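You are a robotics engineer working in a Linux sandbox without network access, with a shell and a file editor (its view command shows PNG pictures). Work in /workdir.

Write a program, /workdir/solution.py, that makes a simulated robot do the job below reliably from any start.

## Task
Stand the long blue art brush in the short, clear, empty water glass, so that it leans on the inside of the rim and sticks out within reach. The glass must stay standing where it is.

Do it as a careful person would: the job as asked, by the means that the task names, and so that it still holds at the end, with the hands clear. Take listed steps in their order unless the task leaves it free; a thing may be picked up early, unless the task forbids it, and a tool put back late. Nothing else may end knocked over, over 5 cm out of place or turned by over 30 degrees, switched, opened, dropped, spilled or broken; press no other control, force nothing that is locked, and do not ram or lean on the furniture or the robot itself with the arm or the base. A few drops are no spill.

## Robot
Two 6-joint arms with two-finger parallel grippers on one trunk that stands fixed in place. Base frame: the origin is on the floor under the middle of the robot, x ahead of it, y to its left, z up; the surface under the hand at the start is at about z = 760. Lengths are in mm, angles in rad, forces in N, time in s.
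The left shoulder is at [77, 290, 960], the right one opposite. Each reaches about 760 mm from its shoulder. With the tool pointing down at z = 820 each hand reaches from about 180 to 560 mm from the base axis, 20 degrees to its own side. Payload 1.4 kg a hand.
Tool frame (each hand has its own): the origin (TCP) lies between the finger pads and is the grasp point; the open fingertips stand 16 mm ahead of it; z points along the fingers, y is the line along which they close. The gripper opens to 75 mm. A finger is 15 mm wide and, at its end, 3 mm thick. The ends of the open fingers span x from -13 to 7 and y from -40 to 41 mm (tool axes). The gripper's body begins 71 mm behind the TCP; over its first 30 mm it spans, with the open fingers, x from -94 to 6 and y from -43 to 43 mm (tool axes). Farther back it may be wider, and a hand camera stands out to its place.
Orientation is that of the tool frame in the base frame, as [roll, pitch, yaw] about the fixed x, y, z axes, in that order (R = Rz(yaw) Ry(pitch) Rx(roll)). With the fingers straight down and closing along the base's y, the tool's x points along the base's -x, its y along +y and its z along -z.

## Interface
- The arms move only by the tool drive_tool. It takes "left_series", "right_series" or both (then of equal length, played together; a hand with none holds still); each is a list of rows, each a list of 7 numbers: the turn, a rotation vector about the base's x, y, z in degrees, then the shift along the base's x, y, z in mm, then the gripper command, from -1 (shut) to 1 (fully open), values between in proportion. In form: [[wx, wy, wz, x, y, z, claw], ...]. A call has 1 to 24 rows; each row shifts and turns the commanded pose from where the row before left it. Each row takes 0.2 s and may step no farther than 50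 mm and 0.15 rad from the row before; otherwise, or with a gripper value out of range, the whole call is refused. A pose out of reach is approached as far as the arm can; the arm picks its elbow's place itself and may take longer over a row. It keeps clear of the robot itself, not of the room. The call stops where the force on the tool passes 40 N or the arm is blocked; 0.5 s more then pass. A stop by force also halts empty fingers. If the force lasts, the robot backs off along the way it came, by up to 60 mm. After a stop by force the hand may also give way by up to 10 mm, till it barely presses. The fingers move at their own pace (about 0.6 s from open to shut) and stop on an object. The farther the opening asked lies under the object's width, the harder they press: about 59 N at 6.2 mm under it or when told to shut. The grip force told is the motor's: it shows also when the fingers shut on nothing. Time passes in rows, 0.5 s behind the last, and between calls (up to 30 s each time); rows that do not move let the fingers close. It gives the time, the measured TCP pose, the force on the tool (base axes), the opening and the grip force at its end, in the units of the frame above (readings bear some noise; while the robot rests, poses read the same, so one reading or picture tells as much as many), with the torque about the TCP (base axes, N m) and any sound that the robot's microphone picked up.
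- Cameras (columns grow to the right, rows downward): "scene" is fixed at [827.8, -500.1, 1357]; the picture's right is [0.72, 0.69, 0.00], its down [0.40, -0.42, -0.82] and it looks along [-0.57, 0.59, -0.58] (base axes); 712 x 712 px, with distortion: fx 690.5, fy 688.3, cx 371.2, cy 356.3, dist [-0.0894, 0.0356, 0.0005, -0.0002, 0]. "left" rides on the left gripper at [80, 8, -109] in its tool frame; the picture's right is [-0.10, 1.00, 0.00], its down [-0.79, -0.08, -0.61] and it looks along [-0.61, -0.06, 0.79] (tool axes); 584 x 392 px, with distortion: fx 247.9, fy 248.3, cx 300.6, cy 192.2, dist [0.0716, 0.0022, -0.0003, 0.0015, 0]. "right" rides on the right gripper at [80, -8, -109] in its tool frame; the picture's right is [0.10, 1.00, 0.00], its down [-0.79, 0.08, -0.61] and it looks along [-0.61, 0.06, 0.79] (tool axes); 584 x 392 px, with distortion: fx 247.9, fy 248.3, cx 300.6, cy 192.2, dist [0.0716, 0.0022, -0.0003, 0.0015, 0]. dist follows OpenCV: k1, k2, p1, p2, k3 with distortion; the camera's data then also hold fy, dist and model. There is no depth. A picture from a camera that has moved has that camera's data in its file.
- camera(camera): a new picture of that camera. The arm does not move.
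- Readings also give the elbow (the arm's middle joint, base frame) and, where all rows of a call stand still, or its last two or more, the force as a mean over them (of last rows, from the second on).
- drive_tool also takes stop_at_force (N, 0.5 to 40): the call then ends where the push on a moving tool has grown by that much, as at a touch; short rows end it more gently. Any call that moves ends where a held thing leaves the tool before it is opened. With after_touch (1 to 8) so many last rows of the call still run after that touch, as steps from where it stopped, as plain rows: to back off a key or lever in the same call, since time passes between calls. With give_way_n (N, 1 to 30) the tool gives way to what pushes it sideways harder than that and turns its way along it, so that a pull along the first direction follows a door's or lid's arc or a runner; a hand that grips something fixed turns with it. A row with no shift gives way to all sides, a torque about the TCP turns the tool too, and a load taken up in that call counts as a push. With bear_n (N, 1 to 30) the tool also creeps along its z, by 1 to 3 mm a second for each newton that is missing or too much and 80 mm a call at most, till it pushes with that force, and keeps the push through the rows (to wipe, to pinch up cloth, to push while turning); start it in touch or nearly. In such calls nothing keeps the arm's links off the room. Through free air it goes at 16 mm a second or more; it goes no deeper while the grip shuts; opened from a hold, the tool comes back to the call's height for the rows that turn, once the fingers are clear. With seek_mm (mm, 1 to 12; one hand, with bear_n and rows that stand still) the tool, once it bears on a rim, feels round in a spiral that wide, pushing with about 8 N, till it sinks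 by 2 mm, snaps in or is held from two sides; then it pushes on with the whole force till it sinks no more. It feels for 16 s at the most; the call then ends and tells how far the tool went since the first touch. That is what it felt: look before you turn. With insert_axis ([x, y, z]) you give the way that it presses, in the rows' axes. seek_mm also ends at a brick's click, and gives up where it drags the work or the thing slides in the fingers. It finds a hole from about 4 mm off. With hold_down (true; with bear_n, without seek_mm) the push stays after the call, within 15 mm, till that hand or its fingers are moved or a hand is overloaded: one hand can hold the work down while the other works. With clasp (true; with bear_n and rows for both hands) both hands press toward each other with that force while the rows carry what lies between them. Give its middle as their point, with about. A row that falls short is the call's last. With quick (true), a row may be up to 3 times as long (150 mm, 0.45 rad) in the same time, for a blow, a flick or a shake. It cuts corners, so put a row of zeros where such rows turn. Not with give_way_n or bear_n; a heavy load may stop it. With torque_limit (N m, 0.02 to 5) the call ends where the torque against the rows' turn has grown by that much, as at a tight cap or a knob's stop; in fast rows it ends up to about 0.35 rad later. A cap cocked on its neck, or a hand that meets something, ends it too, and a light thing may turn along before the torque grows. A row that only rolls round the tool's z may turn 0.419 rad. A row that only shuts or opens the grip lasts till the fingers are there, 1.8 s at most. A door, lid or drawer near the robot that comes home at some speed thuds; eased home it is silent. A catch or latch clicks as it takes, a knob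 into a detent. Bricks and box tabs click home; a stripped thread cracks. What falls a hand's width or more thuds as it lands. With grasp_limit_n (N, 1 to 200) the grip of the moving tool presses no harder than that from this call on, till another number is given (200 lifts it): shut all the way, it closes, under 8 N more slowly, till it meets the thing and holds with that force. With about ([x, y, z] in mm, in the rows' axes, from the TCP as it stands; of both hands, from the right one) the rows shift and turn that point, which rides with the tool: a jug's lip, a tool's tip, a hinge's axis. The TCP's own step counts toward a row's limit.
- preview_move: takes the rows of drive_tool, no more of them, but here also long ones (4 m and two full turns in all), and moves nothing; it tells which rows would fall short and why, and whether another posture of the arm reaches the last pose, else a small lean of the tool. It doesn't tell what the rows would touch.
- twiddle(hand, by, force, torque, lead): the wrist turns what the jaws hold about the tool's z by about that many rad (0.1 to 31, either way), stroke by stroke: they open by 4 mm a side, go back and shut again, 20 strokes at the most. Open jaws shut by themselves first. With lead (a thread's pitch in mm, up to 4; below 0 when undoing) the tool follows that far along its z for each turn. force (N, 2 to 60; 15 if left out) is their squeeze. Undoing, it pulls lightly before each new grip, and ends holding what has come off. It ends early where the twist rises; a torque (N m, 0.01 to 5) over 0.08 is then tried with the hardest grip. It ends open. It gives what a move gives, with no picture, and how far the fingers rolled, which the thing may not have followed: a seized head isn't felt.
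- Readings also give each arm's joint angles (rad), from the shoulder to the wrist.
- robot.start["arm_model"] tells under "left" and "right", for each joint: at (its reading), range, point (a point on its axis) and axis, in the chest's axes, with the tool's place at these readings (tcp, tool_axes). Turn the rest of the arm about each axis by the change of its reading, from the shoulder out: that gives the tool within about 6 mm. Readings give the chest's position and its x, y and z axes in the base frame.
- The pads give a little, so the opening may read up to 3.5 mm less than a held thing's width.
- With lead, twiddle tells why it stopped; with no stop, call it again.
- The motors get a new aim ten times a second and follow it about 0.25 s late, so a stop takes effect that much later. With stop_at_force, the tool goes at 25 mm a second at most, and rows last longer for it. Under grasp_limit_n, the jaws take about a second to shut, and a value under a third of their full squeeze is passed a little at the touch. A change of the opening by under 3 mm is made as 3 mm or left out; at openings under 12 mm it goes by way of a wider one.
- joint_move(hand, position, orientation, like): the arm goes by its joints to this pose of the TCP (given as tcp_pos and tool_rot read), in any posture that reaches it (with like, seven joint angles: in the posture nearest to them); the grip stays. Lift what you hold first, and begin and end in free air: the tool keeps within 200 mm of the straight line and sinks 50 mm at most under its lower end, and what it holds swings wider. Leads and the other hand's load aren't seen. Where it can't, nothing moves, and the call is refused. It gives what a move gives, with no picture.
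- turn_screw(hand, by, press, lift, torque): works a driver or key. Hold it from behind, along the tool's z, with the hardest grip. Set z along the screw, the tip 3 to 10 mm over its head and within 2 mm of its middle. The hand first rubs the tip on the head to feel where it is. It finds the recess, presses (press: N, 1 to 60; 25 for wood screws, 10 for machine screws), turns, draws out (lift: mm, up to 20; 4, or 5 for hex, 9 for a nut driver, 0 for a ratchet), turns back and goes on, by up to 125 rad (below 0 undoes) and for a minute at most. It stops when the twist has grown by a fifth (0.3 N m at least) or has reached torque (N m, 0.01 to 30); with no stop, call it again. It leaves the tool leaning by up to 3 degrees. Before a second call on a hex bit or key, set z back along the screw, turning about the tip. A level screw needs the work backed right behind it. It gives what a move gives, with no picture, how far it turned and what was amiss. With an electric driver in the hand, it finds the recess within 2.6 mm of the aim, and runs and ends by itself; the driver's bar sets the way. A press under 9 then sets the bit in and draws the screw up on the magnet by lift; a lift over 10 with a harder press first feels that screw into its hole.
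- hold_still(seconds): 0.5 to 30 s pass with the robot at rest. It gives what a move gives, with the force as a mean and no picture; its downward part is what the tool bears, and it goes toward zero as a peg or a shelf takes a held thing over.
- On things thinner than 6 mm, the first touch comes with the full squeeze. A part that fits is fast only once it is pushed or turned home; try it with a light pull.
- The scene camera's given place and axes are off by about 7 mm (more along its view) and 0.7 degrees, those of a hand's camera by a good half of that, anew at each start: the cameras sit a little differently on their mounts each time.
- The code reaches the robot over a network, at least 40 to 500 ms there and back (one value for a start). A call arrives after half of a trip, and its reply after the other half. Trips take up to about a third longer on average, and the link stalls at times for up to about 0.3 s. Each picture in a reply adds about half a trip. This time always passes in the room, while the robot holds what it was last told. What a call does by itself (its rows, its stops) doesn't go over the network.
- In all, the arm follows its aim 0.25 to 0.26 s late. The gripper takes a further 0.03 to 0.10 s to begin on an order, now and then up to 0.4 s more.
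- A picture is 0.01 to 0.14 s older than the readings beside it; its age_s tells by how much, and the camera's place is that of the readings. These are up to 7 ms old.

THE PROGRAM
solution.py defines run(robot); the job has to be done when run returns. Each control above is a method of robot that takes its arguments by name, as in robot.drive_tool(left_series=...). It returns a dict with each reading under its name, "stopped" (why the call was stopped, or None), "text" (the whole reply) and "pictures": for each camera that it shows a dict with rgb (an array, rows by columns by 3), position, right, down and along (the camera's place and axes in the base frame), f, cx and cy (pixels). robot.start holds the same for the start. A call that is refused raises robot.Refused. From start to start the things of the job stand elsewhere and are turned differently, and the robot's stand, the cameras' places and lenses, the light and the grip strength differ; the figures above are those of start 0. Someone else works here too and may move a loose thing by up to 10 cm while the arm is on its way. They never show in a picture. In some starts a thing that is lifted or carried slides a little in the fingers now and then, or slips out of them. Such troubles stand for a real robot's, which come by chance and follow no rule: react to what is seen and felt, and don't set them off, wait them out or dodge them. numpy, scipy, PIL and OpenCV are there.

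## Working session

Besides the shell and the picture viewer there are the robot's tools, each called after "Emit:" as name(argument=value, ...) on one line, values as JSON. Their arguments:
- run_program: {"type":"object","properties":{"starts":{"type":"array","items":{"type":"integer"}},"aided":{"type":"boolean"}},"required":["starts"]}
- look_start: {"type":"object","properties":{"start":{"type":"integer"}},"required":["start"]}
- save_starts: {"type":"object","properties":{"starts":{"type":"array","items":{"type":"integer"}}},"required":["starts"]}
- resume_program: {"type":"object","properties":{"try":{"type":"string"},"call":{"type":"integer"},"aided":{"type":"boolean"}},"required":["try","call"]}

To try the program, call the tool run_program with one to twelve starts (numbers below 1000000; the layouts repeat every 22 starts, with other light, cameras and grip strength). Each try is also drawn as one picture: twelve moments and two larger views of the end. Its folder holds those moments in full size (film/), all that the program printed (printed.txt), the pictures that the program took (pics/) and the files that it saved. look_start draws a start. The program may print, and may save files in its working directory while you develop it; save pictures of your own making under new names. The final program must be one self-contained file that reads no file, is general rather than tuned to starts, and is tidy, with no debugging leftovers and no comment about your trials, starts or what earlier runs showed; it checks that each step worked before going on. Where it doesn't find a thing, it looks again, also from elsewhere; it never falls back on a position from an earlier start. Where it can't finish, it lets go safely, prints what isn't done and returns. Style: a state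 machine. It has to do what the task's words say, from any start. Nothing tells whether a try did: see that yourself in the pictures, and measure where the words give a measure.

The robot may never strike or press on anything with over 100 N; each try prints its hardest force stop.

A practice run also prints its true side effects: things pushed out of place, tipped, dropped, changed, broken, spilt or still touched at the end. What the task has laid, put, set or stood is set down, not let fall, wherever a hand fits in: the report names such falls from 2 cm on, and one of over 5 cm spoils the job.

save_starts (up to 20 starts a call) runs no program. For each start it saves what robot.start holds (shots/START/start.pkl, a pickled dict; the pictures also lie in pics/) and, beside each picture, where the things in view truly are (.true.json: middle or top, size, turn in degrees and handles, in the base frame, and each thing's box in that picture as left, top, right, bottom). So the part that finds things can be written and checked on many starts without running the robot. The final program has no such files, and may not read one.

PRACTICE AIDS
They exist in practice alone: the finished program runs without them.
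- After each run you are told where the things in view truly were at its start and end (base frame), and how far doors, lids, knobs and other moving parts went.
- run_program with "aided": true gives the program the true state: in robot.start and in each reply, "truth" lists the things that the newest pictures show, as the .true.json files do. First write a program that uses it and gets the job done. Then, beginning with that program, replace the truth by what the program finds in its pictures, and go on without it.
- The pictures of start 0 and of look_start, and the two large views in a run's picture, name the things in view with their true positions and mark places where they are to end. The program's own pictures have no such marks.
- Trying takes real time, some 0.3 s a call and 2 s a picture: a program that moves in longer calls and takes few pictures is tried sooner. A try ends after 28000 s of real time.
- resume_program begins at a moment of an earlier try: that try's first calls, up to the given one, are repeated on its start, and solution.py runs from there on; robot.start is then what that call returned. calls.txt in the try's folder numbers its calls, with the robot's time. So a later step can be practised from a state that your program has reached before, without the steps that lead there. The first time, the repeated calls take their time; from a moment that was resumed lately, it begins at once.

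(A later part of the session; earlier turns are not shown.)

```bash
cd /workdir; cp -r src dev/src_v6; ls; wc -l src/*; ls runs/024_start301 runs/024_start301/pics | head -80; cat runs/024_start301/printed.txt
```

```text
dev
dev_list.py
pics
runs
shots
solution.py
src
start0
   91 src/a_head.py
  343 src/b_vision.py
  171 src/c_arm.py
  291 src/d_plan.py
  125 src/e_rig.py
  575 src/f_job.py
   74 src/z_debug.py
   41 src/z_far.py
   34 src/z_fault.py
   31 src/z_fault2.py
   27 src/z_pinch.py
 1803 total
runs/024_start301:
calls.txt
film
film.png
pics
printed.txt
solution.py

runs/024_start301/pics:
000_left.json
000_left.png
000_right.json
000_right.png
000_scene.json
000_scene.png
001_scene.json
001_scene.png
002_scene.json
002_scene.png
004_right.json
004_right.png
005_scene.json
005_scene.png
008_left.json
008_left.png
009_scene.json
009_scene.png
011_left.json
011_left.png
018_left.json
018_left.png
022_scene.json
022_scene.png
026_scene.json
026_scene.png
027_right.json
027_right.png
038_scene.json
038_scene.png
039_left.json
039_left.png
040_scene.json
040_scene.png
044_scene.json
044_scene.png
045_left.json
045_left.png
046_right.json
046_right.png
048_scene.json
048_scene.png
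049_left.json
049_left.png
051_scene.json
051_scene.png
052_right.json
052_right.png
054_scene.json
054_scene.png
055_scene.json
055_scene.png
058_scene.json
058_scene.png
059_left.json
059_left.png
060_right.json
060_right.png
062_scene.json
062_scene.png
063_left.json
063_left.png
065_scene.json
065_scene.png
066_right.json
066_right.png
068_scene.json
068_scene.png
069_scene.json
069_scene.png
072_scene.json
survey
plan
post_lookout
approach
descend
pinch
carry
aim
  the glass has moved
replan
  the brush can't be put into the glass as it is held
put_back
step_back
survey
plan
post_lookout
  the free hand found no place from which it sees the glass
make_room
survey
plan
post_lookout
  the free hand found no place from which it sees the glass
make_room
survey
plan
post_lookout
  the free hand found no place from which it sees the glass
make_room
survey
plan
post_lookout
  the free hand found no place from which it sees the glass
make_room
survey
plan
post_lookout
  the free hand found no place from which it sees the glass
make_room
survey
plan
post_lookout
  the free hand found no place from which it sees the glass
make_room
survey
plan
post_lookout
  the free hand found no place from which it sees the glass
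make_room
survey
plan
post_lookout
  the free hand found no place from which it sees the glass
make_room
survey
plan
post_lookout
  the free hand found no place from which it sees the glass
make_room
survey
plan
post_lookout
  the free hand found no place from which it sees the glass
make_room
survey
plan
post_lookout
  the free hand found no place from which it sees the glass
make_room
survey
plan
post_lookout
  the free hand found no place from which it sees the glass
make_room
survey
plan
post_lookout
  the free hand found no place from which it sees the glass
make_room
survey
plan
post_lookout
  the free hand found no place from which it sees the glass
make_room
survey
plan
post_lookout
  the free hand found no place from which it sees the glass
make_room
survey
plan
post_lookout
  the free hand found no place from which it sees the glass
make_room
survey
plan
post_lookout
  the free hand found no place from which it sees the glass
make_room
survey
plan
post_lookout
  the free hand found no place from which it sees the glass
make_room
survey
plan
post_lookout
  the free hand found no place from which it sees the glass
make_room
survey
plan
post_lookout
  the free hand found no place from which it sees the glass
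Not done: the brush is not known to stand in the glass; the free hand found no place from which it sees the glass.
```

```bash
cd /workdir; cat src/a_head.py src/b_vision.py
```

```text
"""Stand the blue art brush in the water glass, leaning on the inside of the rim.

One hand pinches the brush off the table and sets it into the glass. The other
hand lends its camera, so that two views measure the brush against the rim.
Lengths are in mm and angles in rad, in the base frame unless a name says otherwise.
"""
import re
from collections import Counter, namedtuple
from contextlib import suppress
from functools import lru_cache
from itertools import chain, combinations, product

import cv2
import numpy as np
from scipy.optimize import least_squares
from scipy.spatial.transform import Rotation, Slerp

UP = np.array([0.0, 0.0, 1.0])
TABLE_Z = 760.0
WORK_AREA = ((170.0, 800.0), (-400.0, 420.0))

BRUSH_LENGTH = 225.0
HANDLE_LENGTH = 166.0
HANDLE_ENDS = (0.0, HANDLE_LENGTH)
FERRULE_LENGTH = 31.0
BRUSH_RADIUS = 4.5
LYING_Z = TABLE_Z + BRUSH_RADIUS

RIM_Z = TABLE_Z + 110.0
RIM_RADIUS = 34.7
GLASS_RADIUS = 36.0
GLASS_FLOOR_Z = TABLE_Z + 9.0
GLASS_FLOOR_RADIUS = 28.0

Pose = namedtuple("Pose", "p R")
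Brush = namedtuple("Brush", "butt axis")
Brush.__doc__ = "The free end of the handle, and the direction from there to the bristles."


# ---------------------------------------------------------------- geometry

def norm(v):
    return np.linalg.norm(v, axis=-1)


def unit(v):
    return v / np.maximum(norm(v), 1e-9)[..., None]


def limited(v, most):
    return v * min(1.0, most / max(norm(v), 1e-9))


def turn(rotvec):
    return Rotation.from_rotvec(rotvec).as_matrix()


def rotvec_between(R0, R1):
    return Rotation.from_matrix(R1 @ np.swapaxes(R0, -1, -2)).as_rotvec()


def angle_between(a, b):
    return np.arccos(np.clip(np.sum(unit(a) * unit(b), -1), -1.0, 1.0))


def heading(azimuth):
    return np.stack([np.cos(azimuth), np.sin(azimuth), np.zeros_like(azimuth)], -1)


def grid(*axes):
    return np.array(list(product(*axes)), float).T


def along(brush, s):
    """The points of the brush that lie s from the free end of its handle."""
    return brush.butt + np.multiply.outer(s, brush.axis)


def ring(centre, count=48, radius=RIM_RADIUS):
    return centre[..., None, :] + radius * heading(np.arange(count) * 2 * np.pi / count)


def sight_gap(eye, points, spheres):
    """How far the sight lines from eye to points (..., n, 3) clear the spheres (..., m, 4)."""
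    line = points - eye[..., None, :]
    centres = spheres[..., :3] - eye[..., None, :]
    length = norm(line)[..., None]
    ahead = (line / length) @ np.swapaxes(centres, -1, -2)
    nearest = np.clip(ahead, 0.0, length)
    square = np.sum(centres ** 2, -1)[..., None, :] - 2 * ahead * nearest + nearest ** 2
    return (np.sqrt(np.maximum(square, 0.0)) - spheres[..., None, :, 3]).min(-1)


# ------------------------------------------------------------------ vision

BrushSighting = namedtuple("BrushSighting", "normal span ends marks strength")
BrushSighting.__doc__ = """The plane through the camera that holds the brush, the stretch of the handle that
shows, the rays to the ends of that stretch, which of them are the handle's own ends, and the blue seen (pixels)."""
RimSighting = namedtuple("RimSighting", "eye normals ring cover")
RimSighting.__doc__ = """The camera's place, the outward normals of planes through it that touch the rim,
the rim's points as this camera would have them, and the share of the rim that was seen."""
Sighting = namedtuple("Sighting", "view handle rim")
Doubt = namedtuple("Doubt", "place direction glass")


class View:
    """One picture with its camera and the robot parts (as spheres) that may hide things in it."""

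    RIDGE_DIRECTIONS = 8

    def __init__(self, picture, robot_spheres, wrist=None):
        self.origin = np.array(picture["position"], float)
        self.axes = np.stack([picture["right"], picture["down"], picture["along"]], 1).astype(float)
        self.focal = np.array([picture["f"], picture.get("fy", picture["f"])], float)
        self.middle = np.array([picture["cx"], picture["cy"]], float)
        self.dist = np.array(picture.get("dist", np.zeros(5)), float)
        self.spheres = robot_spheres
        self.on_hand = wrist is not None
        self.pivot = wrist if self.on_hand else self.origin
        rgb = np.asarray(picture["rgb"], np.float32)
        self.size = np.array(rgb.shape[1::-1])
        self.grey = np.log(cv2.GaussianBlur(rgb.mean(2), (0, 0), 0.6) + 25.0)
        tone = np.log(cv2.GaussianBlur(rgb, (0, 0), 0.6) + 14.0)
        white = (self.grey > np.percentile(self.grey, 70)) & (np.ptp(tone, axis=2) < 0.3)
        if white.sum() > 500:
            tone -= np.median(tone[white], 0)
        red, green, blue = np.moveaxis(tone, 2, 0)
        self.blue = np.maximum(np.minimum(blue - red, 1.7 * (blue - green)) - 0.06, 0.0)
        self.brown = red - blue
        self._ridges = None

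    def project(self, points):
        local = (points - self.origin) @ self.axes
        depth = np.maximum(local[..., 2], 1e-3)
        x, y = local[..., 0] / depth, local[..., 1] / depth
        r2 = x * x + y * y
        k1, k2, p1, p2, k3 = self.dist
        gain = 1 + r2 * (k1 + r2 * (k2 + r2 * k3))
        bent = np.stack([x * gain + 2 * p1 * x * y + p2 * (r2 + 2 * x * x),
                         y * gain + 2 * p2 * x * y + p1 * (r2 + 2 * y * y)], -1)
        return np.where(r2[..., None] < 3.0, bent * self.focal + self.middle, -1e3)

    def rays(self, pixels):
        matrix = np.array([[self.focal[0], 0, self.middle[0]], [0, self.focal[1], self.middle[1]], [0, 0, 1]])
        flat = cv2.undistortPoints(pixels.reshape(-1, 1, 2).astype(float), matrix, self.dist)[:, 0]
        return unit(np.c_[flat, np.ones(len(flat))] @ self.axes.T)

    def frames(self, points, border=2.0):
        pixels = self.project(points)
        return np.all((pixels > border) & (pixels < self.size - 1 - border), -1)

    def shows(self, points, margin=0.0):
        return self.frames(points) & (sight_gap(self.origin, points, self.spheres) > margin)

    @staticmethod
    def sample(layer, pixels, border=cv2.BORDER_CONSTANT):
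        return cv2.remap(layer, pixels.astype(np.float32), None, cv2.INTER_LINEAR, borderMode=border)

    def looks_down_on(self, points):
        """Whether a level ring at these points would show as an open ellipse, and not edge-on."""
        return unit(self.origin - points)[..., 2] > 0.3

    def pixel_size(self, point):
        return norm(point - self.origin) / self.focal[0]

    @property
    def ridges(self):
        """For each direction across a line, how much each pixel looks like a thin dark line (0 to 1)."""
        if self._ridges is None:
            pixels = np.stack(np.meshgrid(*map(np.arange, self.size)), -1)
            layers = []
            for across in heading(np.arange(self.RIDGE_DIRECTIONS) * np.pi / self.RIDGE_DIRECTIONS)[:, :2]:
                flanks = [self.sample(self.grey, pixels + side * across, cv2.BORDER_REPLICATE) for side in (-2.5, 2.5)]
                lengthwise = across[::-1] * (1.5, -1.5)
                depth = np.minimum(*flanks) - self.grey
                depth = np.minimum.reduce([self.sample(depth, pixels + k * lengthwise) for k in (-1, 0, 1)])
                layers.append(cv2.dilate(np.clip((depth - 0.02) / 0.08, 0, 1), np.ones((3, 3), np.uint8)))
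            self._ridges = np.stack(layers)
        return self._ridges


def ring_normals(pixels):
    tangent = np.roll(pixels, -1, -2) - np.roll(pixels, 1, -2)
    return unit(tangent[..., ::-1] * (1.0, -1.0))


def score_rings(view, rings):
    """The share of each ring (n, points, 3) that runs along a thin dark line."""
    pixels = view.project(rings)
    across = ring_normals(pixels)
    layer = np.rint(np.arctan2(across[..., 1], across[..., 0]) * view.RIDGE_DIRECTIONS / np.pi).astype(int)
    inside = np.all((pixels >= 0) & (pixels <= view.size - 1), -1)
    column, row = np.moveaxis(np.rint(pixels * inside[..., None]).astype(int), -1, 0)
    return (view.ridges[layer % view.RIDGE_DIRECTIONS, row, column] * inside).mean(-1)


def trace_rim(view, guess):
    """Follow the dark line near the ring guess (points, 3); None unless it is a clean ellipse."""
    pixels = view.project(guess)
    across = ring_normals(pixels)
    phase = np.arange(len(guess)) * 2 * np.pi / len(guess)
    basis = np.stack([np.ones_like(phase), np.cos(phase), np.sin(phase), np.cos(2 * phase), np.sin(2 * phase)], 1)
    step, flank = 0.25, 10
    offset = np.zeros(len(guess))
    for reach in (4.0, 2.0, 1.25):
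        steps = np.arange(-reach - flank * step, reach + flank * step + 0.01, step)
        spots = pixels[:, None] + (offset[:, None] + steps)[..., None] * across[:, None]
        profile = view.sample(view.grey, spots, cv2.BORDER_REPLICATE)
        left, centre, right = profile[:, :-2 * flank], profile[:, flank:-flank], profile[:, 2 * flank:]
        peak = ((left + right) / 2 - centre).argmax(1)
        clear = (np.minimum(left, right) - centre)[np.arange(len(peak)), peak] > 0.05
        found = offset + steps[flank:-flank][peak]
        for spread in (2.0, 1.0, 0.6, 0.6):
            weight = clear / (1 + ((found - offset) / spread) ** 2) ** 2
            offset = basis @ np.linalg.solve(basis.T @ (basis * weight[:, None]) + 0.05 * np.eye(5),
                                             basis.T @ (weight * found))
    good = clear & (np.abs(found - offset) < 0.7)
    if good.mean() < 0.4:
        return None
    spots, curve = pixels + found[:, None] * across, pixels + offset[:, None] * across
    tangents = ring_normals(curve)[:, ::-1] * (1.0, -1.0)
    normals = unit(np.cross(view.rays(spots - tangents), view.rays(spots + tangents)))
    normals *= np.sign(normals @ (view.origin - guess.mean(0)))[:, None]
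    traced = view.origin + view.rays(curve) * norm(guess - view.origin)[:, None]
    return RimSighting(view.origin, normals[good], traced, good.mean())


def best_rim(view, rings, tries=4):
    """Trace the best few of these rings that lie apart, and keep the most complete."""
    scores = np.concatenate([score_rings(view, part[:, ::2]) for part in np.array_split(rings, 1 + len(rings) // 8000)])
    centres = rings[:, ::len(rings[0]) // 2].mean(1)
    traced = []
    for _ in range(tries):
        best = scores.argmax()
        if scores[best] < 0.3:
            break
        traced.append(trace_rim(view, rings[best]))
        scores[norm(centres - centres[best]) < 8.0] = 0.0
    return max(filter(None, traced), key=lambda rim: rim.cover, default=None)


def see_rim(view, glass):
    """The rim near where it is expected, allowing for the camera's own error."""
    if not view.looks_down_on(glass):
        return None
    sight = unit(glass - view.origin)
    side = unit(np.cross(sight, UP))
    swing = np.arange(-1.0, 1.001, 0.05) * 0.17 if view.on_hand else np.arange(-1.0, 1.001, 0.1) * 0.03
    a, b, scale = grid(swing, swing, (0.92, 0.96, 1.0, 1.04, 1.08) if view.on_hand else (1.0,))
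    turns = turn(a[:, None] * side + b[:, None] * np.cross(sight, side))
    rings = ring(view.origin + scale[:, None] * (glass - view.origin), 64) - view.origin
    return best_rim(view, rings @ np.swapaxes(turns, 1, 2) + view.origin)


def search_rim(view):
    """The rim anywhere in the work area; more of it has to show than where it is expected."""
    levels, farthest, least = ((-30.0, -15.0, 0.0, 15.0, 30.0), 480.0, 0.62) if view.on_hand else ((0.0,), np.inf, 0.48)
    centres = grid(np.arange(*WORK_AREA[0], 3.0), np.arange(*WORK_AREA[1], 3.0), RIM_Z + np.array(levels)).T
    centres = centres[view.frames(centres, 10.0) & view.looks_down_on(centres)]
    centres = centres[norm(centres - view.origin) < farthest]
    rim = best_rim(view, ring(centres, 64).astype(np.float32), 8) if len(centres) else None
    return rim if rim and rim.cover > least else None


def rim_centre(rim):
    """Where this sighting alone puts the middle of the rim."""
    return np.r_[rim.ring.mean(0)[:2], RIM_Z]


def rim_shift(before, after):
    """How far the glass went between two sightings from the same place."""
    rays = np.array([before.ring.mean(0), after.ring.mean(0)]) - before.eye
    return np.diff(rays / rays[:, 2:], axis=0)[0] * (RIM_Z - before.eye[2])


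def see_brush(view, guess, band, slack):
    """The blue handle within band of the guess; the blue's ends count as the handle's within slack of them."""
    side = unit(np.cross(guess.axis, along(guess, HANDLE_LENGTH / 2) - view.origin))
    s = np.arange(-60.0, HANDLE_LENGTH + 60.0)
    t = np.arange(-band - 15.0, band + 15.01, 0.5)
    strip = view.sample(view.blue, view.project(along(guess, s)[:, None] + t[:, None] * side))
    strip = cv2.morphologyEx(strip, cv2.MORPH_TOPHAT, np.ones((1, 41), np.uint8))

    share = s / HANDLE_LENGTH
    starts, ends = grid(*[np.arange(-band, band + 0.1, 1.5)] * 2)
    lines = starts[:, None] + np.outer(ends - starts, share)
    columns = np.clip(np.rint((lines - t[0]) * 2).astype(int), 0, len(t) - 1)
    smooth = cv2.blur(np.minimum(strip, 0.5), (9, 1))
    line = lines[smooth[np.arange(len(s)), columns].sum(1).argmax()]

    for _ in range(3):
        apart = np.abs(t - line[:, None])
        core = np.where(apart < 2.5, strip, 0.0).max(1)
        level = np.median(np.sort(core)[-40:])
        if level < 0.2:
            return None
        weight = np.where(apart < 8.0, np.minimum(strip, 0.6 * level), 0.0) ** 2
        middle = weight @ t / (weight.sum(1) + 1e-9)
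        rows = core > 0.3 * level
        trust = rows / (1 + (middle - line) ** 2)
        line = np.polyval(np.polyfit(s, middle, 1, w=trust), s)
    rows &= np.abs(middle - line) < 2.0

    edges = np.flatnonzero(np.diff(np.r_[0, cv2.medianBlur(rows.astype(np.uint8)[:, None], 5)[:, 0], 0]))
    runs = [(first, last - 1) for first, last in edges.reshape(-1, 2) if last - first >= 10]
    seen = sum(last - first + 1 for first, last in runs)
    if seen < 35:
        return None
    first, last = runs[0][0], runs[-1][1]
    last -= np.argmax(core[last::-1] > 0.5 * np.median(core[max(first, last - 12):last + 1]))
    points = along(guess, s) + line[:, None] * side
    normal = unit(np.cross(points[first] - view.origin, points[last] - view.origin))

    marks = set()
    for row, place in zip((first, last), HANDLE_ENDS):
        around = points[np.clip([row - 5, row, row + 5], 0, len(s) - 1)]
        if abs(s[row] - place) < slack and view.shows(around, 1.0 if view.on_hand else 6.0).all():
            marks.add(place)
    ends = points[[first, last]]
    strength = norm(np.subtract(*view.project(ends))) * seen / (last - first + 1)
    return BrushSighting(normal, np.clip(s[[first, last]], *HANDLE_ENDS), unit(ends - view.origin), marks, strength)


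def search_brush(view):
    """The brush lying anywhere in the work area, as (brush, sighting), or None."""
    cell = 1.5
    xs, ys = (np.arange(low - 110.0, high + 110.0, cell) for low, high in WORK_AREA)
    plane = np.stack([*np.meshgrid(xs, ys), np.full((len(ys), len(xs)), LYING_Z)], -1)
    blue = view.sample(view.blue, view.project(plane))
    thin = cv2.morphologyEx(blue, cv2.MORPH_TOPHAT, cv2.getStructuringElement(cv2.MORPH_ELLIPSE, (15, 15)))
    mask = cv2.morphologyEx((thin > 0.16).astype(np.uint8), cv2.MORPH_CLOSE, np.ones((3, 3), np.uint8))
    count, labels, stats, _ = cv2.connectedComponentsWithStats(mask)
    best, best_score = None, 0.0
    for label in range(1, count):
        if not 100 < stats[label, cv2.CC_STAT_AREA] < 1600:
            continue
        blob = plane[labels == label]
        centre = blob.mean(0)
        _, spread, directions = np.linalg.svd(blob - centre, full_matrices=False)
        if spread[0] < 7 * spread[1]:
            continue
        for axis in (directions[0], -directions[0]):
            s = (blob - centre) @ axis
            length = np.ptp(s)
            if not 85.0 < length < 1.25 * HANDLE_LENGTH:
                continue
            for butt in (s.min(), s.max() - HANDLE_LENGTH):
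                brush = Brush(centre + butt * axis, axis)
                score = likeness(view, brush) * min(length, HANDLE_LENGTH) / HANDLE_LENGTH
                if score > max(best_score, 0.35):
                    sighting = see_brush(view, brush, 8.0, 35.0)
                    if sighting and sighting.marks:
                        best, best_score = (brush, sighting), score
    return best


def likeness(view, brush):
    """How well a lying brush fits the picture: a blue handle that thickens toward brown bristles (0 to 1)."""
    s = np.arange(0.0, BRUSH_LENGTH, 2.0)
    points = along(brush, s)
    pixels = view.project(points[:, None] + np.arange(-12.0, 12.1)[:, None] * np.cross(brush.axis, UP))
    blue, brown = view.sample(view.blue, pixels), view.sample(view.brown, pixels)
    shown = view.shows(points)
    handle = shown & (s < HANDLE_LENGTH)
    if handle.sum() < 35:
        return 0.0
    filled = np.mean(blue[handle, 9:16].max(1) > 0.12)
    taper = np.corrcoef(np.minimum(s[handle], 130.0), blue[handle].sum(1) + 1e-6 * s[handle])[0, 1]
    bristles = shown & (np.abs(s - HANDLE_LENGTH - FERRULE_LENGTH - 12.0) < 9.0)
    tuft = np.clip(np.mean(brown[bristles, 9:16].max(1)) / 0.45, 0, 1) if bristles.any() else 0.5
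    return filled * (0.6 * max(taper, 0.0) + 0.4 * tuft)


class Fit:
    """Brush, glass and each camera's own error, fitted together to the sightings.

    The guesses count for as much as doubt says. The brush is a lying one
    unless anchor tells at which point along it the guess is surest.
    """

    def __init__(self, sightings, brush, glass, doubt, anchor=None):
        self.sightings, self.guess, self.glass_guess, self.doubt = sightings, brush, glass, doubt
        self.lying = anchor is None
        self.anchor = BRUSH_LENGTH / 2 if self.lying else anchor
        solved = least_squares(self.errors, np.zeros(8 + 6 * len(sightings)), method="lm")
        self.brush, self.glass, self.corrections = self.unpack(solved.x)
        self.cost, self.misfit = solved.cost, np.abs(solved.fun).max()

    def unpack(self, x):
        axis = unit(self.guess.axis + x[3:6])
        brush = Brush(along(self.guess, self.anchor) + x[:3] - self.anchor * axis, axis)
        corrections = [(turn(part[:3]), part[3:]) for part in x[8:].reshape(-1, 6)]
        return brush, self.glass_guess + np.r_[x[6:8], 0.0], corrections

    def errors(self, x):
        brush, glass, corrections = self.unpack(x)
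        errors = [x[:3] / self.doubt.place, x[3:6] / self.doubt.direction, x[6:8] / self.doubt.glass]
        if self.lying:
            errors.append([(along(brush, self.anchor)[2] - LYING_Z) / 2.0, brush.axis[2] / 0.015])
        for (view, handle, rim), (R, shift), part in zip(self.sightings, corrections, x[8:].reshape(-1, 6)):
            errors += [part[:3] / (0.05 if view.on_hand else 0.009), part[3:] / 6.0]
            eye = view.pivot + R @ (view.origin - view.pivot) + shift
            if handle:
                normal = R @ handle.normal
                stretch = along(brush, handle.span)
                errors.append((stretch - eye) @ normal / (0.3 + 0.4 * view.pixel_size(stretch)))
                for place, ray, outward in zip(HANDLE_ENDS, handle.ends, (1.0, -1.0)):
                    end = along(brush, place)
                    unseen = outward * (end - eye) @ np.cross(R @ ray, normal) / (0.7 + view.pixel_size(end))
                    errors.append([min(unseen, 0.4 * unseen if place in handle.marks else 0.0)])
            if rim:
                normals = rim.normals @ R.T
                errors.append((normals @ (glass - eye) + RIM_RADIUS * norm(normals[:, :2])) / view.pixel_size(glass))
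        return np.concatenate(errors)

    def brush_as_read(self, index):
        """The brush in the frame in which the hand of this view reads its pose."""
        (R, shift), pivot = self.corrections[index], self.sightings[index].view.pivot
        return Brush(pivot + R.T @ (self.brush.butt - pivot - shift), R.T @ self.brush.axis)


def agreeing_fit(sightings, *guesses):
    """The fit that takes as many of the blue's ends for the handle's as agree; None if the lines themselves don't."""
    marks = [(index, end) for index, each in enumerate(sightings) for end in each.handle.marks]

    def fit_with(kept):
        return Fit([each._replace(handle=each.handle._replace(marks={end for at, end in kept if at == index}))
                    for index, each in enumerate(sightings)], *guesses)

    for count in range(len(marks), -1, -1):
        fit = min(map(fit_with, combinations(marks, count)), key=lambda each: each.cost)
        if fit.misfit < 4.0:
            return fit
    return None
```

```bash
cd /workdir; cat src/e_rig.py; sed -n 1,300p src/f_job.py
```

```text
# ------------------------------------------------------------------- robot

class Halted(Exception):
    """A move was stopped or refused, or ended far from its aim."""


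class Rig:
    """The robot with its latest readings, and the pose and opening last asked of each hand."""

    def __init__(self, robot):
        self.robot = robot
        self.reading = dict(robot.start)
        self.arms = [Arm(side, robot.start) for side in ("left", "right")]
        self.aim = {arm: self.pose(arm) for arm in self.arms}
        self.opening = {arm: self.width(arm) for arm in self.arms}

    def pose(self, arm):
        return Pose(np.array(self.reading[arm.side + "_tcp_pos"], float),
                    Rotation.from_euler("xyz", self.reading[arm.side + "_tool_rot"]).as_matrix())

    def width(self, arm):
        return float(self.reading[arm.side + "_gripper_width"])

    def spheres(self, arm):
        return arm.spheres(self.pose(arm), self.width(arm))

    def other(self, arm):
        return self.arms[1 - self.arms.index(arm)]

    def mount(self, arm):
        """The pose of the hand's camera in the tool frame."""
        start = self.robot.start
        picture = start["pictures"][arm.side]
        R = Rotation.from_euler("xyz", start[arm.side + "_tool_rot"]).as_matrix()
        axes = np.stack([picture["right"], picture["down"], picture["along"]], 1)
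        return Pose((np.array(picture["position"]) - start[arm.side + "_tcp_pos"]) @ R, R.T @ axes)

    def look(self, arm=None):
        """A new view from this arm's camera, or else from the scene camera."""
        name = arm.side if arm else "scene"
        picture = self.robot.camera(camera=name)["pictures"][name]
        parts = [self.spheres(each) for each in self.arms]
        if arm is None:
            return View(picture, np.concatenate(parts))
        parts[self.arms.index(arm)] = self.spheres(arm)[:GRIPPER_SPHERES]
        pose = self.pose(arm)
        return View(picture, np.concatenate(parts), pose.p + pose.R @ arm.WRIST_IN_TOOL)

    def drive(self, arm, steps, widths):
        """Play a row for each step from the first of these poses on. False if a row fell short, which ends the move."""
        claws = np.clip(2 * np.broadcast_to(widths, len(steps.p) - 1) / FULL_OPENING - 1, -1, 1)
        turns = np.degrees(rotvec_between(steps.R[:-1], steps.R[1:]))
        rows = np.c_[turns, np.diff(steps.p, axis=0), claws].round(6).tolist()
        self.aim[arm] = pick(steps, -1)
        for first in range(0, len(rows), 24):
            try:
                self.reading.update(self.robot.drive_tool(**{arm.side + "_series": rows[first:first + 24]}))
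            except self.robot.Refused as refusal:
                self.aim[arm] = pick(steps, first)
                raise Halted(refusal) from refusal
            now = self.pose(arm)
            if self.reading["stopped"]:
                self.aim[arm] = now
                raise Halted(self.reading["stopped"])
            if short := re.search(r"row (\d+):.*?short by ([\d.]+) mm and ([\d.]+) rad", self.reading["text"]):
                self.aim[arm] = toward(pick(steps, first + int(short[1])), now, float(short[2]), float(short[3]))
                return False
        return True

    def paced(self, arm, path, pace):
        """Poses from the aim through those of the path, about pace mm apart and closer at both ends."""
        p = np.vstack([self.aim[arm].p, arm.drawn_in(path, 5.0).p])
        R = np.concatenate([[self.aim[arm].R], path.R.reshape(-1, 3, 3)])
        effort = np.maximum(norm(np.diff(p, axis=0)), 280.0 * norm(rotvec_between(R[:-1], R[1:]))) / pace + 1e-6
        effort = np.r_[0.0, np.cumsum(effort)]
        speed = np.r_[0.5, np.ones(int(effort[-1])), 0.5]
        marks = np.minimum(np.r_[0.0, np.cumsum(speed)] / speed.sum(), 1.0) * effort[-1]
        return Pose(np.stack([np.interp(marks, effort, column) for column in p.T], 1),
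                    Slerp(effort, Rotation.from_matrix(R))(marks).as_matrix())

    def follow(self, arm, path, pace=25.0, opening=None):
        """Go along the path; a hand that is held back on it stops pushing."""
        if opening is not None:
            self.opening[arm] = opening
        steps = self.paced(arm, path, pace)
        self.drive(arm, steps, self.opening[arm])
        if norm(self.pose(arm).p - steps.p[-1]) > 45.0:
            self.drive(arm, self.paced(arm, self.pose(arm), pace), self.opening[arm])
            raise Halted("the hand fell short of its aim")

    def reckon_anew(self, arm):
        """In free air the hand is near its aim; where the reckoned aim is not, the reckoning has drifted."""
        self.aim[arm] = toward(self.pose(arm), self.aim[arm], 20.0, 0.1)

    def nudge(self, arm, target, pace=12.0):
        """Move the aim by what the read pose lacks to the target, which makes up for the joints' friction."""
        now, aim = self.pose(arm), self.aim[arm]
        lead, twist = limited(aim.p - now.p, 20.0), limited(rotvec_between(now.R, aim.R), 0.1)
        self.follow(arm, Pose(target.p + lead, target.R @ turn(twist @ now.R)), pace)

    def settle(self, arm, target, pace=12.0, tolerance=2.0):
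        for _ in range(3):
            self.nudge(arm, target, pace)
            if norm(self.pose(arm).p - target.p) < tolerance:
                break

    def trail(self, arm):
        """How far the hand stays above its aim, by friction or because something bears it."""
        return self.pose(arm).p[2] - self.aim[arm].p[2]

    def ease(self, arm, trail):
        """Stop pushing down: raise the aim till the hand stays no more than trail above it."""
        if self.trail(arm) > trail + 2.0:
            self.follow(arm, shifted(self.aim[arm], (self.trail(arm) - trail) * UP))

    def grip(self, arm, opening, rows=1):
        """Open or shut the fingers to this width, over so many rows, and let them get there."""
        self.opening[arm] = opening
        for _ in range(3):
            widths = np.r_[np.linspace(self.width(arm), opening, rows + 1)[1:], opening, opening]
            still = Pose(*(np.stack([part] * (len(widths) + 1)) for part in self.aim[arm]))
            if self.drive(arm, still, widths):
                break


# ----------------------------------------------------------- state machine

Fitting = namedtuple("Fitting", "depth astray tip_room rim_room")
Fitting.__doc__ = """How far the brush's tip is below the rim and off its best line, and how much
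room the brush has to the glass's wall at its tip and where it passes the rim."""


def fitting(brush, grasp, glass):
    tip, up = lower_end(brush, grasp)
    depth = RIM_Z - tip[2]
    wall = np.interp(depth, (0.0, GLASS_DEPTH), (RIM_RADIUS - 1.5, GLASS_FLOOR_RADIUS))
    crossing = tip + up * max(depth, 0.0) / max(up[2], 0.1)
    return Fitting(depth, norm((tip - glass - tip_offset(up, depth))[:2]), wall - 1.5 - norm((tip - glass)[:2]),
                   RIM_RADIUS - 1.5 - BRUSH_RADIUS - norm((crossing - glass)[:2]))


def standing_brush(grasp, glass, lean, azimuth):
    """A brush on the floor of the glass that leans so far to that side."""
    up = heading(azimuth) * np.sin(lean) + UP * np.cos(lean)
    tip = glass + tip_offset(up, GLASS_DEPTH) - GLASS_DEPTH * UP
    return Brush(tip + BRUSH_LENGTH * up, -up) if grasp.bristles_down else Brush(tip, up)


class Job:
    """Each state is a method that does one step, checks it and returns the next state, or None at the end."""

    MOST_STEPS = 90
    MOST_ENTRIES = 6
    MOST_SLIDES = 4
    STAGES = (-22.0, 30.0, 78.0, GLASS_DEPTH - 3.0)

    def __init__(self, robot):
        self.rig = Rig(robot)
        self.scene_eye = np.array(robot.start["pictures"]["scene"]["position"], float)
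        self.glass = None             # the middle of the rim
        self.brush = None             # the brush where it lies
        self.held = None              # the brush in the tool frame, while it is gripped
        self.may_stand = False        # the brush left the fingers at the glass and was not found lying since
        self.arm = self.grasp = self.insertion_turn = self.picked_at = None
        self.lookouts = []            # poses for the free hand's camera, the one in use first
        self.rims = {}                # the last sighting of the rim from the scene camera and from a hand
        self.tried = Counter()
        self.slides = 0
        self.entries = 0              # tries at the glass with the present grip
        self.trouble = "the brush is not in the glass"

    @property
    def watcher(self):
        return self.rig.other(self.arm)

    def run(self):
        state = self.survey
        for _ in range(self.MOST_STEPS):
            print(state.__name__)
            try:
                state = state()
            except Halted as halt:
                state = self.setback(f"a move was halted ({halt})", self.recover)
            except ValueError as error:
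                state = self.setback(f"a fit or a plan had no solution ({error})", self.recover)
            if state is None:
                return
        self.give_up()

    def setback(self, trouble, next_state):
        print(f"  {trouble}")
        self.trouble = trouble
        return next_state

    # -- states

    def survey(self):
        """Find the glass and the lying brush, from ever more places."""
        rim = handle = None
        for view in self.vantages():
            if rim is None:
                found = self.rim_in(view, anywhere=True)
                rim, self.glass = (Sighting(view, None, found), rim_centre(found)) if found else (None, None)
            if handle is None and (found := search_brush(view)) and not self.may_be_standing(view, found[1]):
                guess, handle = found[0], Sighting(view, found[1], None)
            if rim and handle:
                sightings = [handle._replace(rim=rim.rim)] if rim.view is handle.view else [handle, rim]
                fit = Fit(sightings, guess, self.glass, Doubt(40.0, 0.3, 40.0))
                self.brush, self.glass = fit.brush, fit.glass
                return self.plan
        return self.setback("the brush was not found on the table" if rim else "the glass was not found", self.give_up)

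    def plan(self):
        """Choose the arm, the grasp, the way into the glass and the places to watch it from."""
        plan = plan_job(self.rig.arms, self.brush, self.glass, self.scene_eye, self.tried)
        if (plan is None or abs(plan[1].roll) > SURE_ROLL) and self.slides < self.MOST_SLIDES:
            if slide := plan_slide(self.rig.arms, self.brush, self.glass):
                self.arm, self.grasp = slide
                self.slides += 1
                return self.approach
        if plan is None:
            return self.setback("neither hand can take the brush where it lies and reach the glass", self.give_up)
        self.arm, self.grasp, self.insertion_turn = plan
        self.tried[self.arm, self.grasp[:-1]] += 1
        pose = grasp_pose(self.brush, self.grasp)
        self.choose_lookouts(to_tool(pose, self.brush), [pose, hover_pose(self.arm, pose)])
        return self.post_lookout

    def post_lookout(self):
        """Bring the free hand to where its camera sees the rim."""
        if not self.go_to_lookout():
            return self.setback("the free hand found no place from which it sees the glass",
                                self.put_back if self.held else self.make_room)
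        view = self.rig.look(self.watcher)
        if self.glass_moved(self.rig.look(), view):
            return self.replan if self.held else self.plan
        if self.rim_in(view) is None:
            self.drop_lookout()
            return self.post_lookout
        return self.carry if self.held else self.approach

    def approach(self):
        """Hover over the brush and check that it, and the glass, are still as planned."""
        self.travel(self.arm, hover_pose(self.arm, grasp_pose(self.brush, self.grasp)), straddle_opening(self.grasp))
        views = [self.rig.look(self.arm), self.rig.look()]
        glass_moved = self.glass_moved(views[1])
        fit = self.find_lying_brush(views, 40.0)
        if fit is None:
            return self.setback("the brush is not where it was", self.survey)
        self.glass, self.may_stand = fit.glass, False
        room = glass_gap(self.arm.spheres(grasp_pose(fit.brush, self.grasp), PINCH_OPENING), self.glass)
        if glass_moved or room < 10.0:
            self.brush = fit.brush
            return self.plan
        return self.descend if self.arm.slack(grasp_pose(self.brush, self.grasp)) > 0.04 else self.plan

    def descend(self):
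        """Straddle the brush, with a look on the way down and another when the fingertips touch the table."""
        rig, arm = self.rig, self.arm
        rig.settle(arm, straddle_pose(self.brush, self.grasp, 26.0), tolerance=5.0)
        if not self.find_lying_brush([rig.look(arm)], 15.0):
            return self.setback("the brush is not under the hand", self.step_back)
        rig.settle(arm, straddle_pose(self.brush, self.grasp, 16.0), tolerance=4.0)
        self.touch_down(straddle_pose(self.brush, self.grasp, 0.0))
        view = rig.look(arm)
        end_on = abs(unit(along(self.brush, HANDLE_LENGTH / 2) - view.origin) @ self.brush.axis) > np.cos(0.35)
        if not (end_on or self.find_lying_brush([view], 12.0)):
            return self.setback("the brush is not under the hand", self.step_back)
        aside = along(to_tool(rig.pose(arm), self.brush), pinch_place(self.grasp))[1]
        if abs(aside) > PINCH_OPENING / 2 - BRUSH_RADIUS:
            return self.setback("the brush is not between the fingers", self.step_back)
        return self.slide if self.grasp.skew else self.pinch

    def slide(self):
        """Draw a far brush toward the robot between the nearly shut fingers, to see then where it has got to."""
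        rig, arm = self.rig, self.arm
        for opening in (20.0, 15.0):
            self.narrow_down(opening)
            rig.ease(arm, 12.0)
            rig.follow(arm, shifted(rig.aim[arm], slide_shift(self.brush) / 2), pace=6.0)
        rig.grip(arm, PINCH_OPENING, rows=2)
        return self.step_back

    def pinch(self):
        """Shut the fingers and lift; the opening tells whether the brush came along."""
        rig, arm = self.rig, self.arm
        if abs(self.grasp.roll) > np.radians(9.0):
            self.narrow_down(20.0)
            self.narrow_down(13.0)
        self.picked_at = rig.pose(arm)
        lying = to_tool(self.picked_at, self.brush)
        axis, place = unit(lying.axis * (1, 0, 1)), pinch_place(self.grasp)
        self.held, self.entries = Brush(along(lying, place) * (1, 0, 1) - place * axis, axis), 0
        rig.grip(arm, 0.0, rows=4)
        if self.holding():
            rig.follow(arm, hover_pose(arm, self.picked_at), pace=12.0)
        return self.carry if self.holding() else self.recover

    def carry(self):
        """Turn the brush upright on the way to a place well above the glass."""
        if self.glass_moved(self.rig.look()):
            return self.replan
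        self.travel(self.arm, insertion_pose(self.insertion_turn, self.held, self.grasp, self.glass, APPROACH_DEPTH))
        return self.aim if self.holding() else self.recover

    def aim(self):
        """Measure how the brush now sits in the fingers, and turn the hand to suit."""
        rig, arm = self.rig, self.arm
        scene, side = rig.look(), rig.look(self.watcher)
        if self.glass_moved(scene, side):
            return self.replan
        pose = rig.pose(arm)
        guesses = [to_base(pose, swung(self.held, self.grasp, angle)) for angle in (*SWINGS, -SWINGS[1])]
        fit = self.measure(chain([scene, side], self.other_lookouts()), guesses, Doubt(18.0, 0.5, 25.0))
        if not self.holding():
            return self.recover
        if fit is None:
            return self.setback("the held brush could not be measured against the glass", self.replan)
        self.held, self.glass = to_tool(pose, fit.brush), fit.glass
        tip, up = lower_end(self.held, self.grasp)
        self.grasp = self.grasp._replace(reach=min(self.grasp.reach, (FINGERTIPS - tip) @ up))
        R, cost = plan_insertion(arm, seated(self.held, self.grasp), self.grasp, self.glass, [self.scene_eye], pose.R)
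        if np.isinf(cost) or norm(rotvec_between(pose.R, R)) > 0.25:
            return self.replan
        rig.nudge(arm, insertion_pose(R, self.held, self.grasp, self.glass, self.STAGES[0] - 10.0))
        return self.insert

    def insert(self):
        """Lower the brush in stages, measuring it against the rim after each, till its tip is at the glass's floor."""
        rig, arm = self.rig, self.arm
        stage = self.STAGES[0]
        for _ in range(10):
            borne = self.bring_tip(stage)
            if not self.holding():
                return self.recover
            pose = rig.pose(arm)
            fit = self.track(to_base(pose, self.held))
            if fit is None:
                return self.setback("the brush or the glass is not seen as expected", self.back_out)
            self.held, self.glass = to_tool(pose, fit.brush), fit.glass
            now = fitting(fit.brush, self.grasp, self.glass)
            room = min(now.tip_room, now.rim_room)
            if now.depth > 0.0 and room < -4.0:
                return self.setback("the brush missed the opening", self.back_out)
            if now.depth > GLASS_DEPTH - (30.0 if borne else 8.0):
                return self.release
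            if borne:
                return self.setback("something stopped the brush above the floor of the glass", self.back_out)
            if now.astray < 7.0 or (now.depth > 0.0 and room > 13.0):
                stage = next((depth for depth in self.STAGES if depth > stage), stage)
        return self.setback("the brush could not be brought to the floor of the glass", self.back_out)

    def release(self):
        """Open slowly, so that the brush sinks against the rim, and draw the hand back off it."""
        rig, arm = self.rig, self.arm
        self.held, self.may_stand = None, True
        rig.ease(arm, 4.0)
        rig.grip(arm, RELEASE_OPENING, rows=8)
        pose, other = rig.aim[arm], rig.spheres(self.watcher)
        for length in (80.0, 65.0, 50.0, 30.0):
            back = shifted(pose, length * (0.1 * UP - pose.R[:, 2]))
            if arm.slack(back) > 0.02 and spheres_gap(arm.spheres(back, RELEASE_OPENING), other) > 10.0:
                break
        with suppress(Halted):
            rig.follow(arm, back, pace=10.0)
            self.clear_off(arm)
        return self.verify

    def verify(self):
        """See whether the brush stands on the floor of the glass and touches the rim from inside."""
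        guesses = [standing_brush(self.grasp, self.glass, 0.0, 0.0)]
        guesses += [standing_brush(self.grasp, self.glass, 0.45, azimuth) for azimuth in np.arange(8) * np.pi / 4]
        fit = self.measure(self.closing_views(), guesses, Doubt(30.0, 0.5, 25.0))
        if fit:
            now = fitting(fit.brush, self.grasp, fit.glass)
            if now.depth > GLASS_DEPTH - 25.0 and now.tip_room > -12.0 and abs(now.rim_room) < 9.0:
                return self.finish
        return self.setback("the brush was not seen standing in the glass", self.survey)

    def finish(self):
        for arm in self.rig.arms:
            with suppress(Halted):
                self.clear_off(arm)
        print("Done: the brush stands in the glass and leans on the rim.")
        return None

    def back_out(self):
        """Lift the brush out of the glass for a new try."""
        self.lift_out()
        return self.replan

    def replan(self):
        """Plan the way into the glass anew for the brush as it is held; after many tries, take it anew."""
        self.entries += 1
        held = seated(self.held, self.grasp)
        self.insertion_turn, cost = plan_insertion(self.arm, held, self.grasp, self.glass, [self.scene_eye])
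        if np.isinf(cost) or self.entries > self.MOST_ENTRIES:
            return self.setback("the brush can't be put into the glass as it is held", self.put_back)
        self.choose_lookouts(held, [])
        return self.post_lookout

    def put_back(self):
        self.lay_down()
        return self.step_back

    def step_back(self):
        """Lift the empty hand off the table, to find everything anew."""
        pose = self.rig.pose(self.arm)
        if pose.p[2] < TABLE_Z + HOVER_HEIGHT:
            self.rig.follow(self.arm, hover_pose(self.arm, pose), opening=PINCH_OPENING)
        return self.survey

    def make_room(self):
        """Draw both empty hands back to the sides, to plan anew from there."""
        for arm in (self.arm, self.watcher):
            with suppress(Halted):
                self.travel(arm, overlook_pose(arm, *OVERLOOKS[0]), PINCH_OPENING)
        return self.survey

    def recover(self):
        """Go on after a halted move or a lost brush; fingers that were stopped while shutting first go on."""
        if self.holding():
            self.rig.grip(self.arm, 0.0)
```

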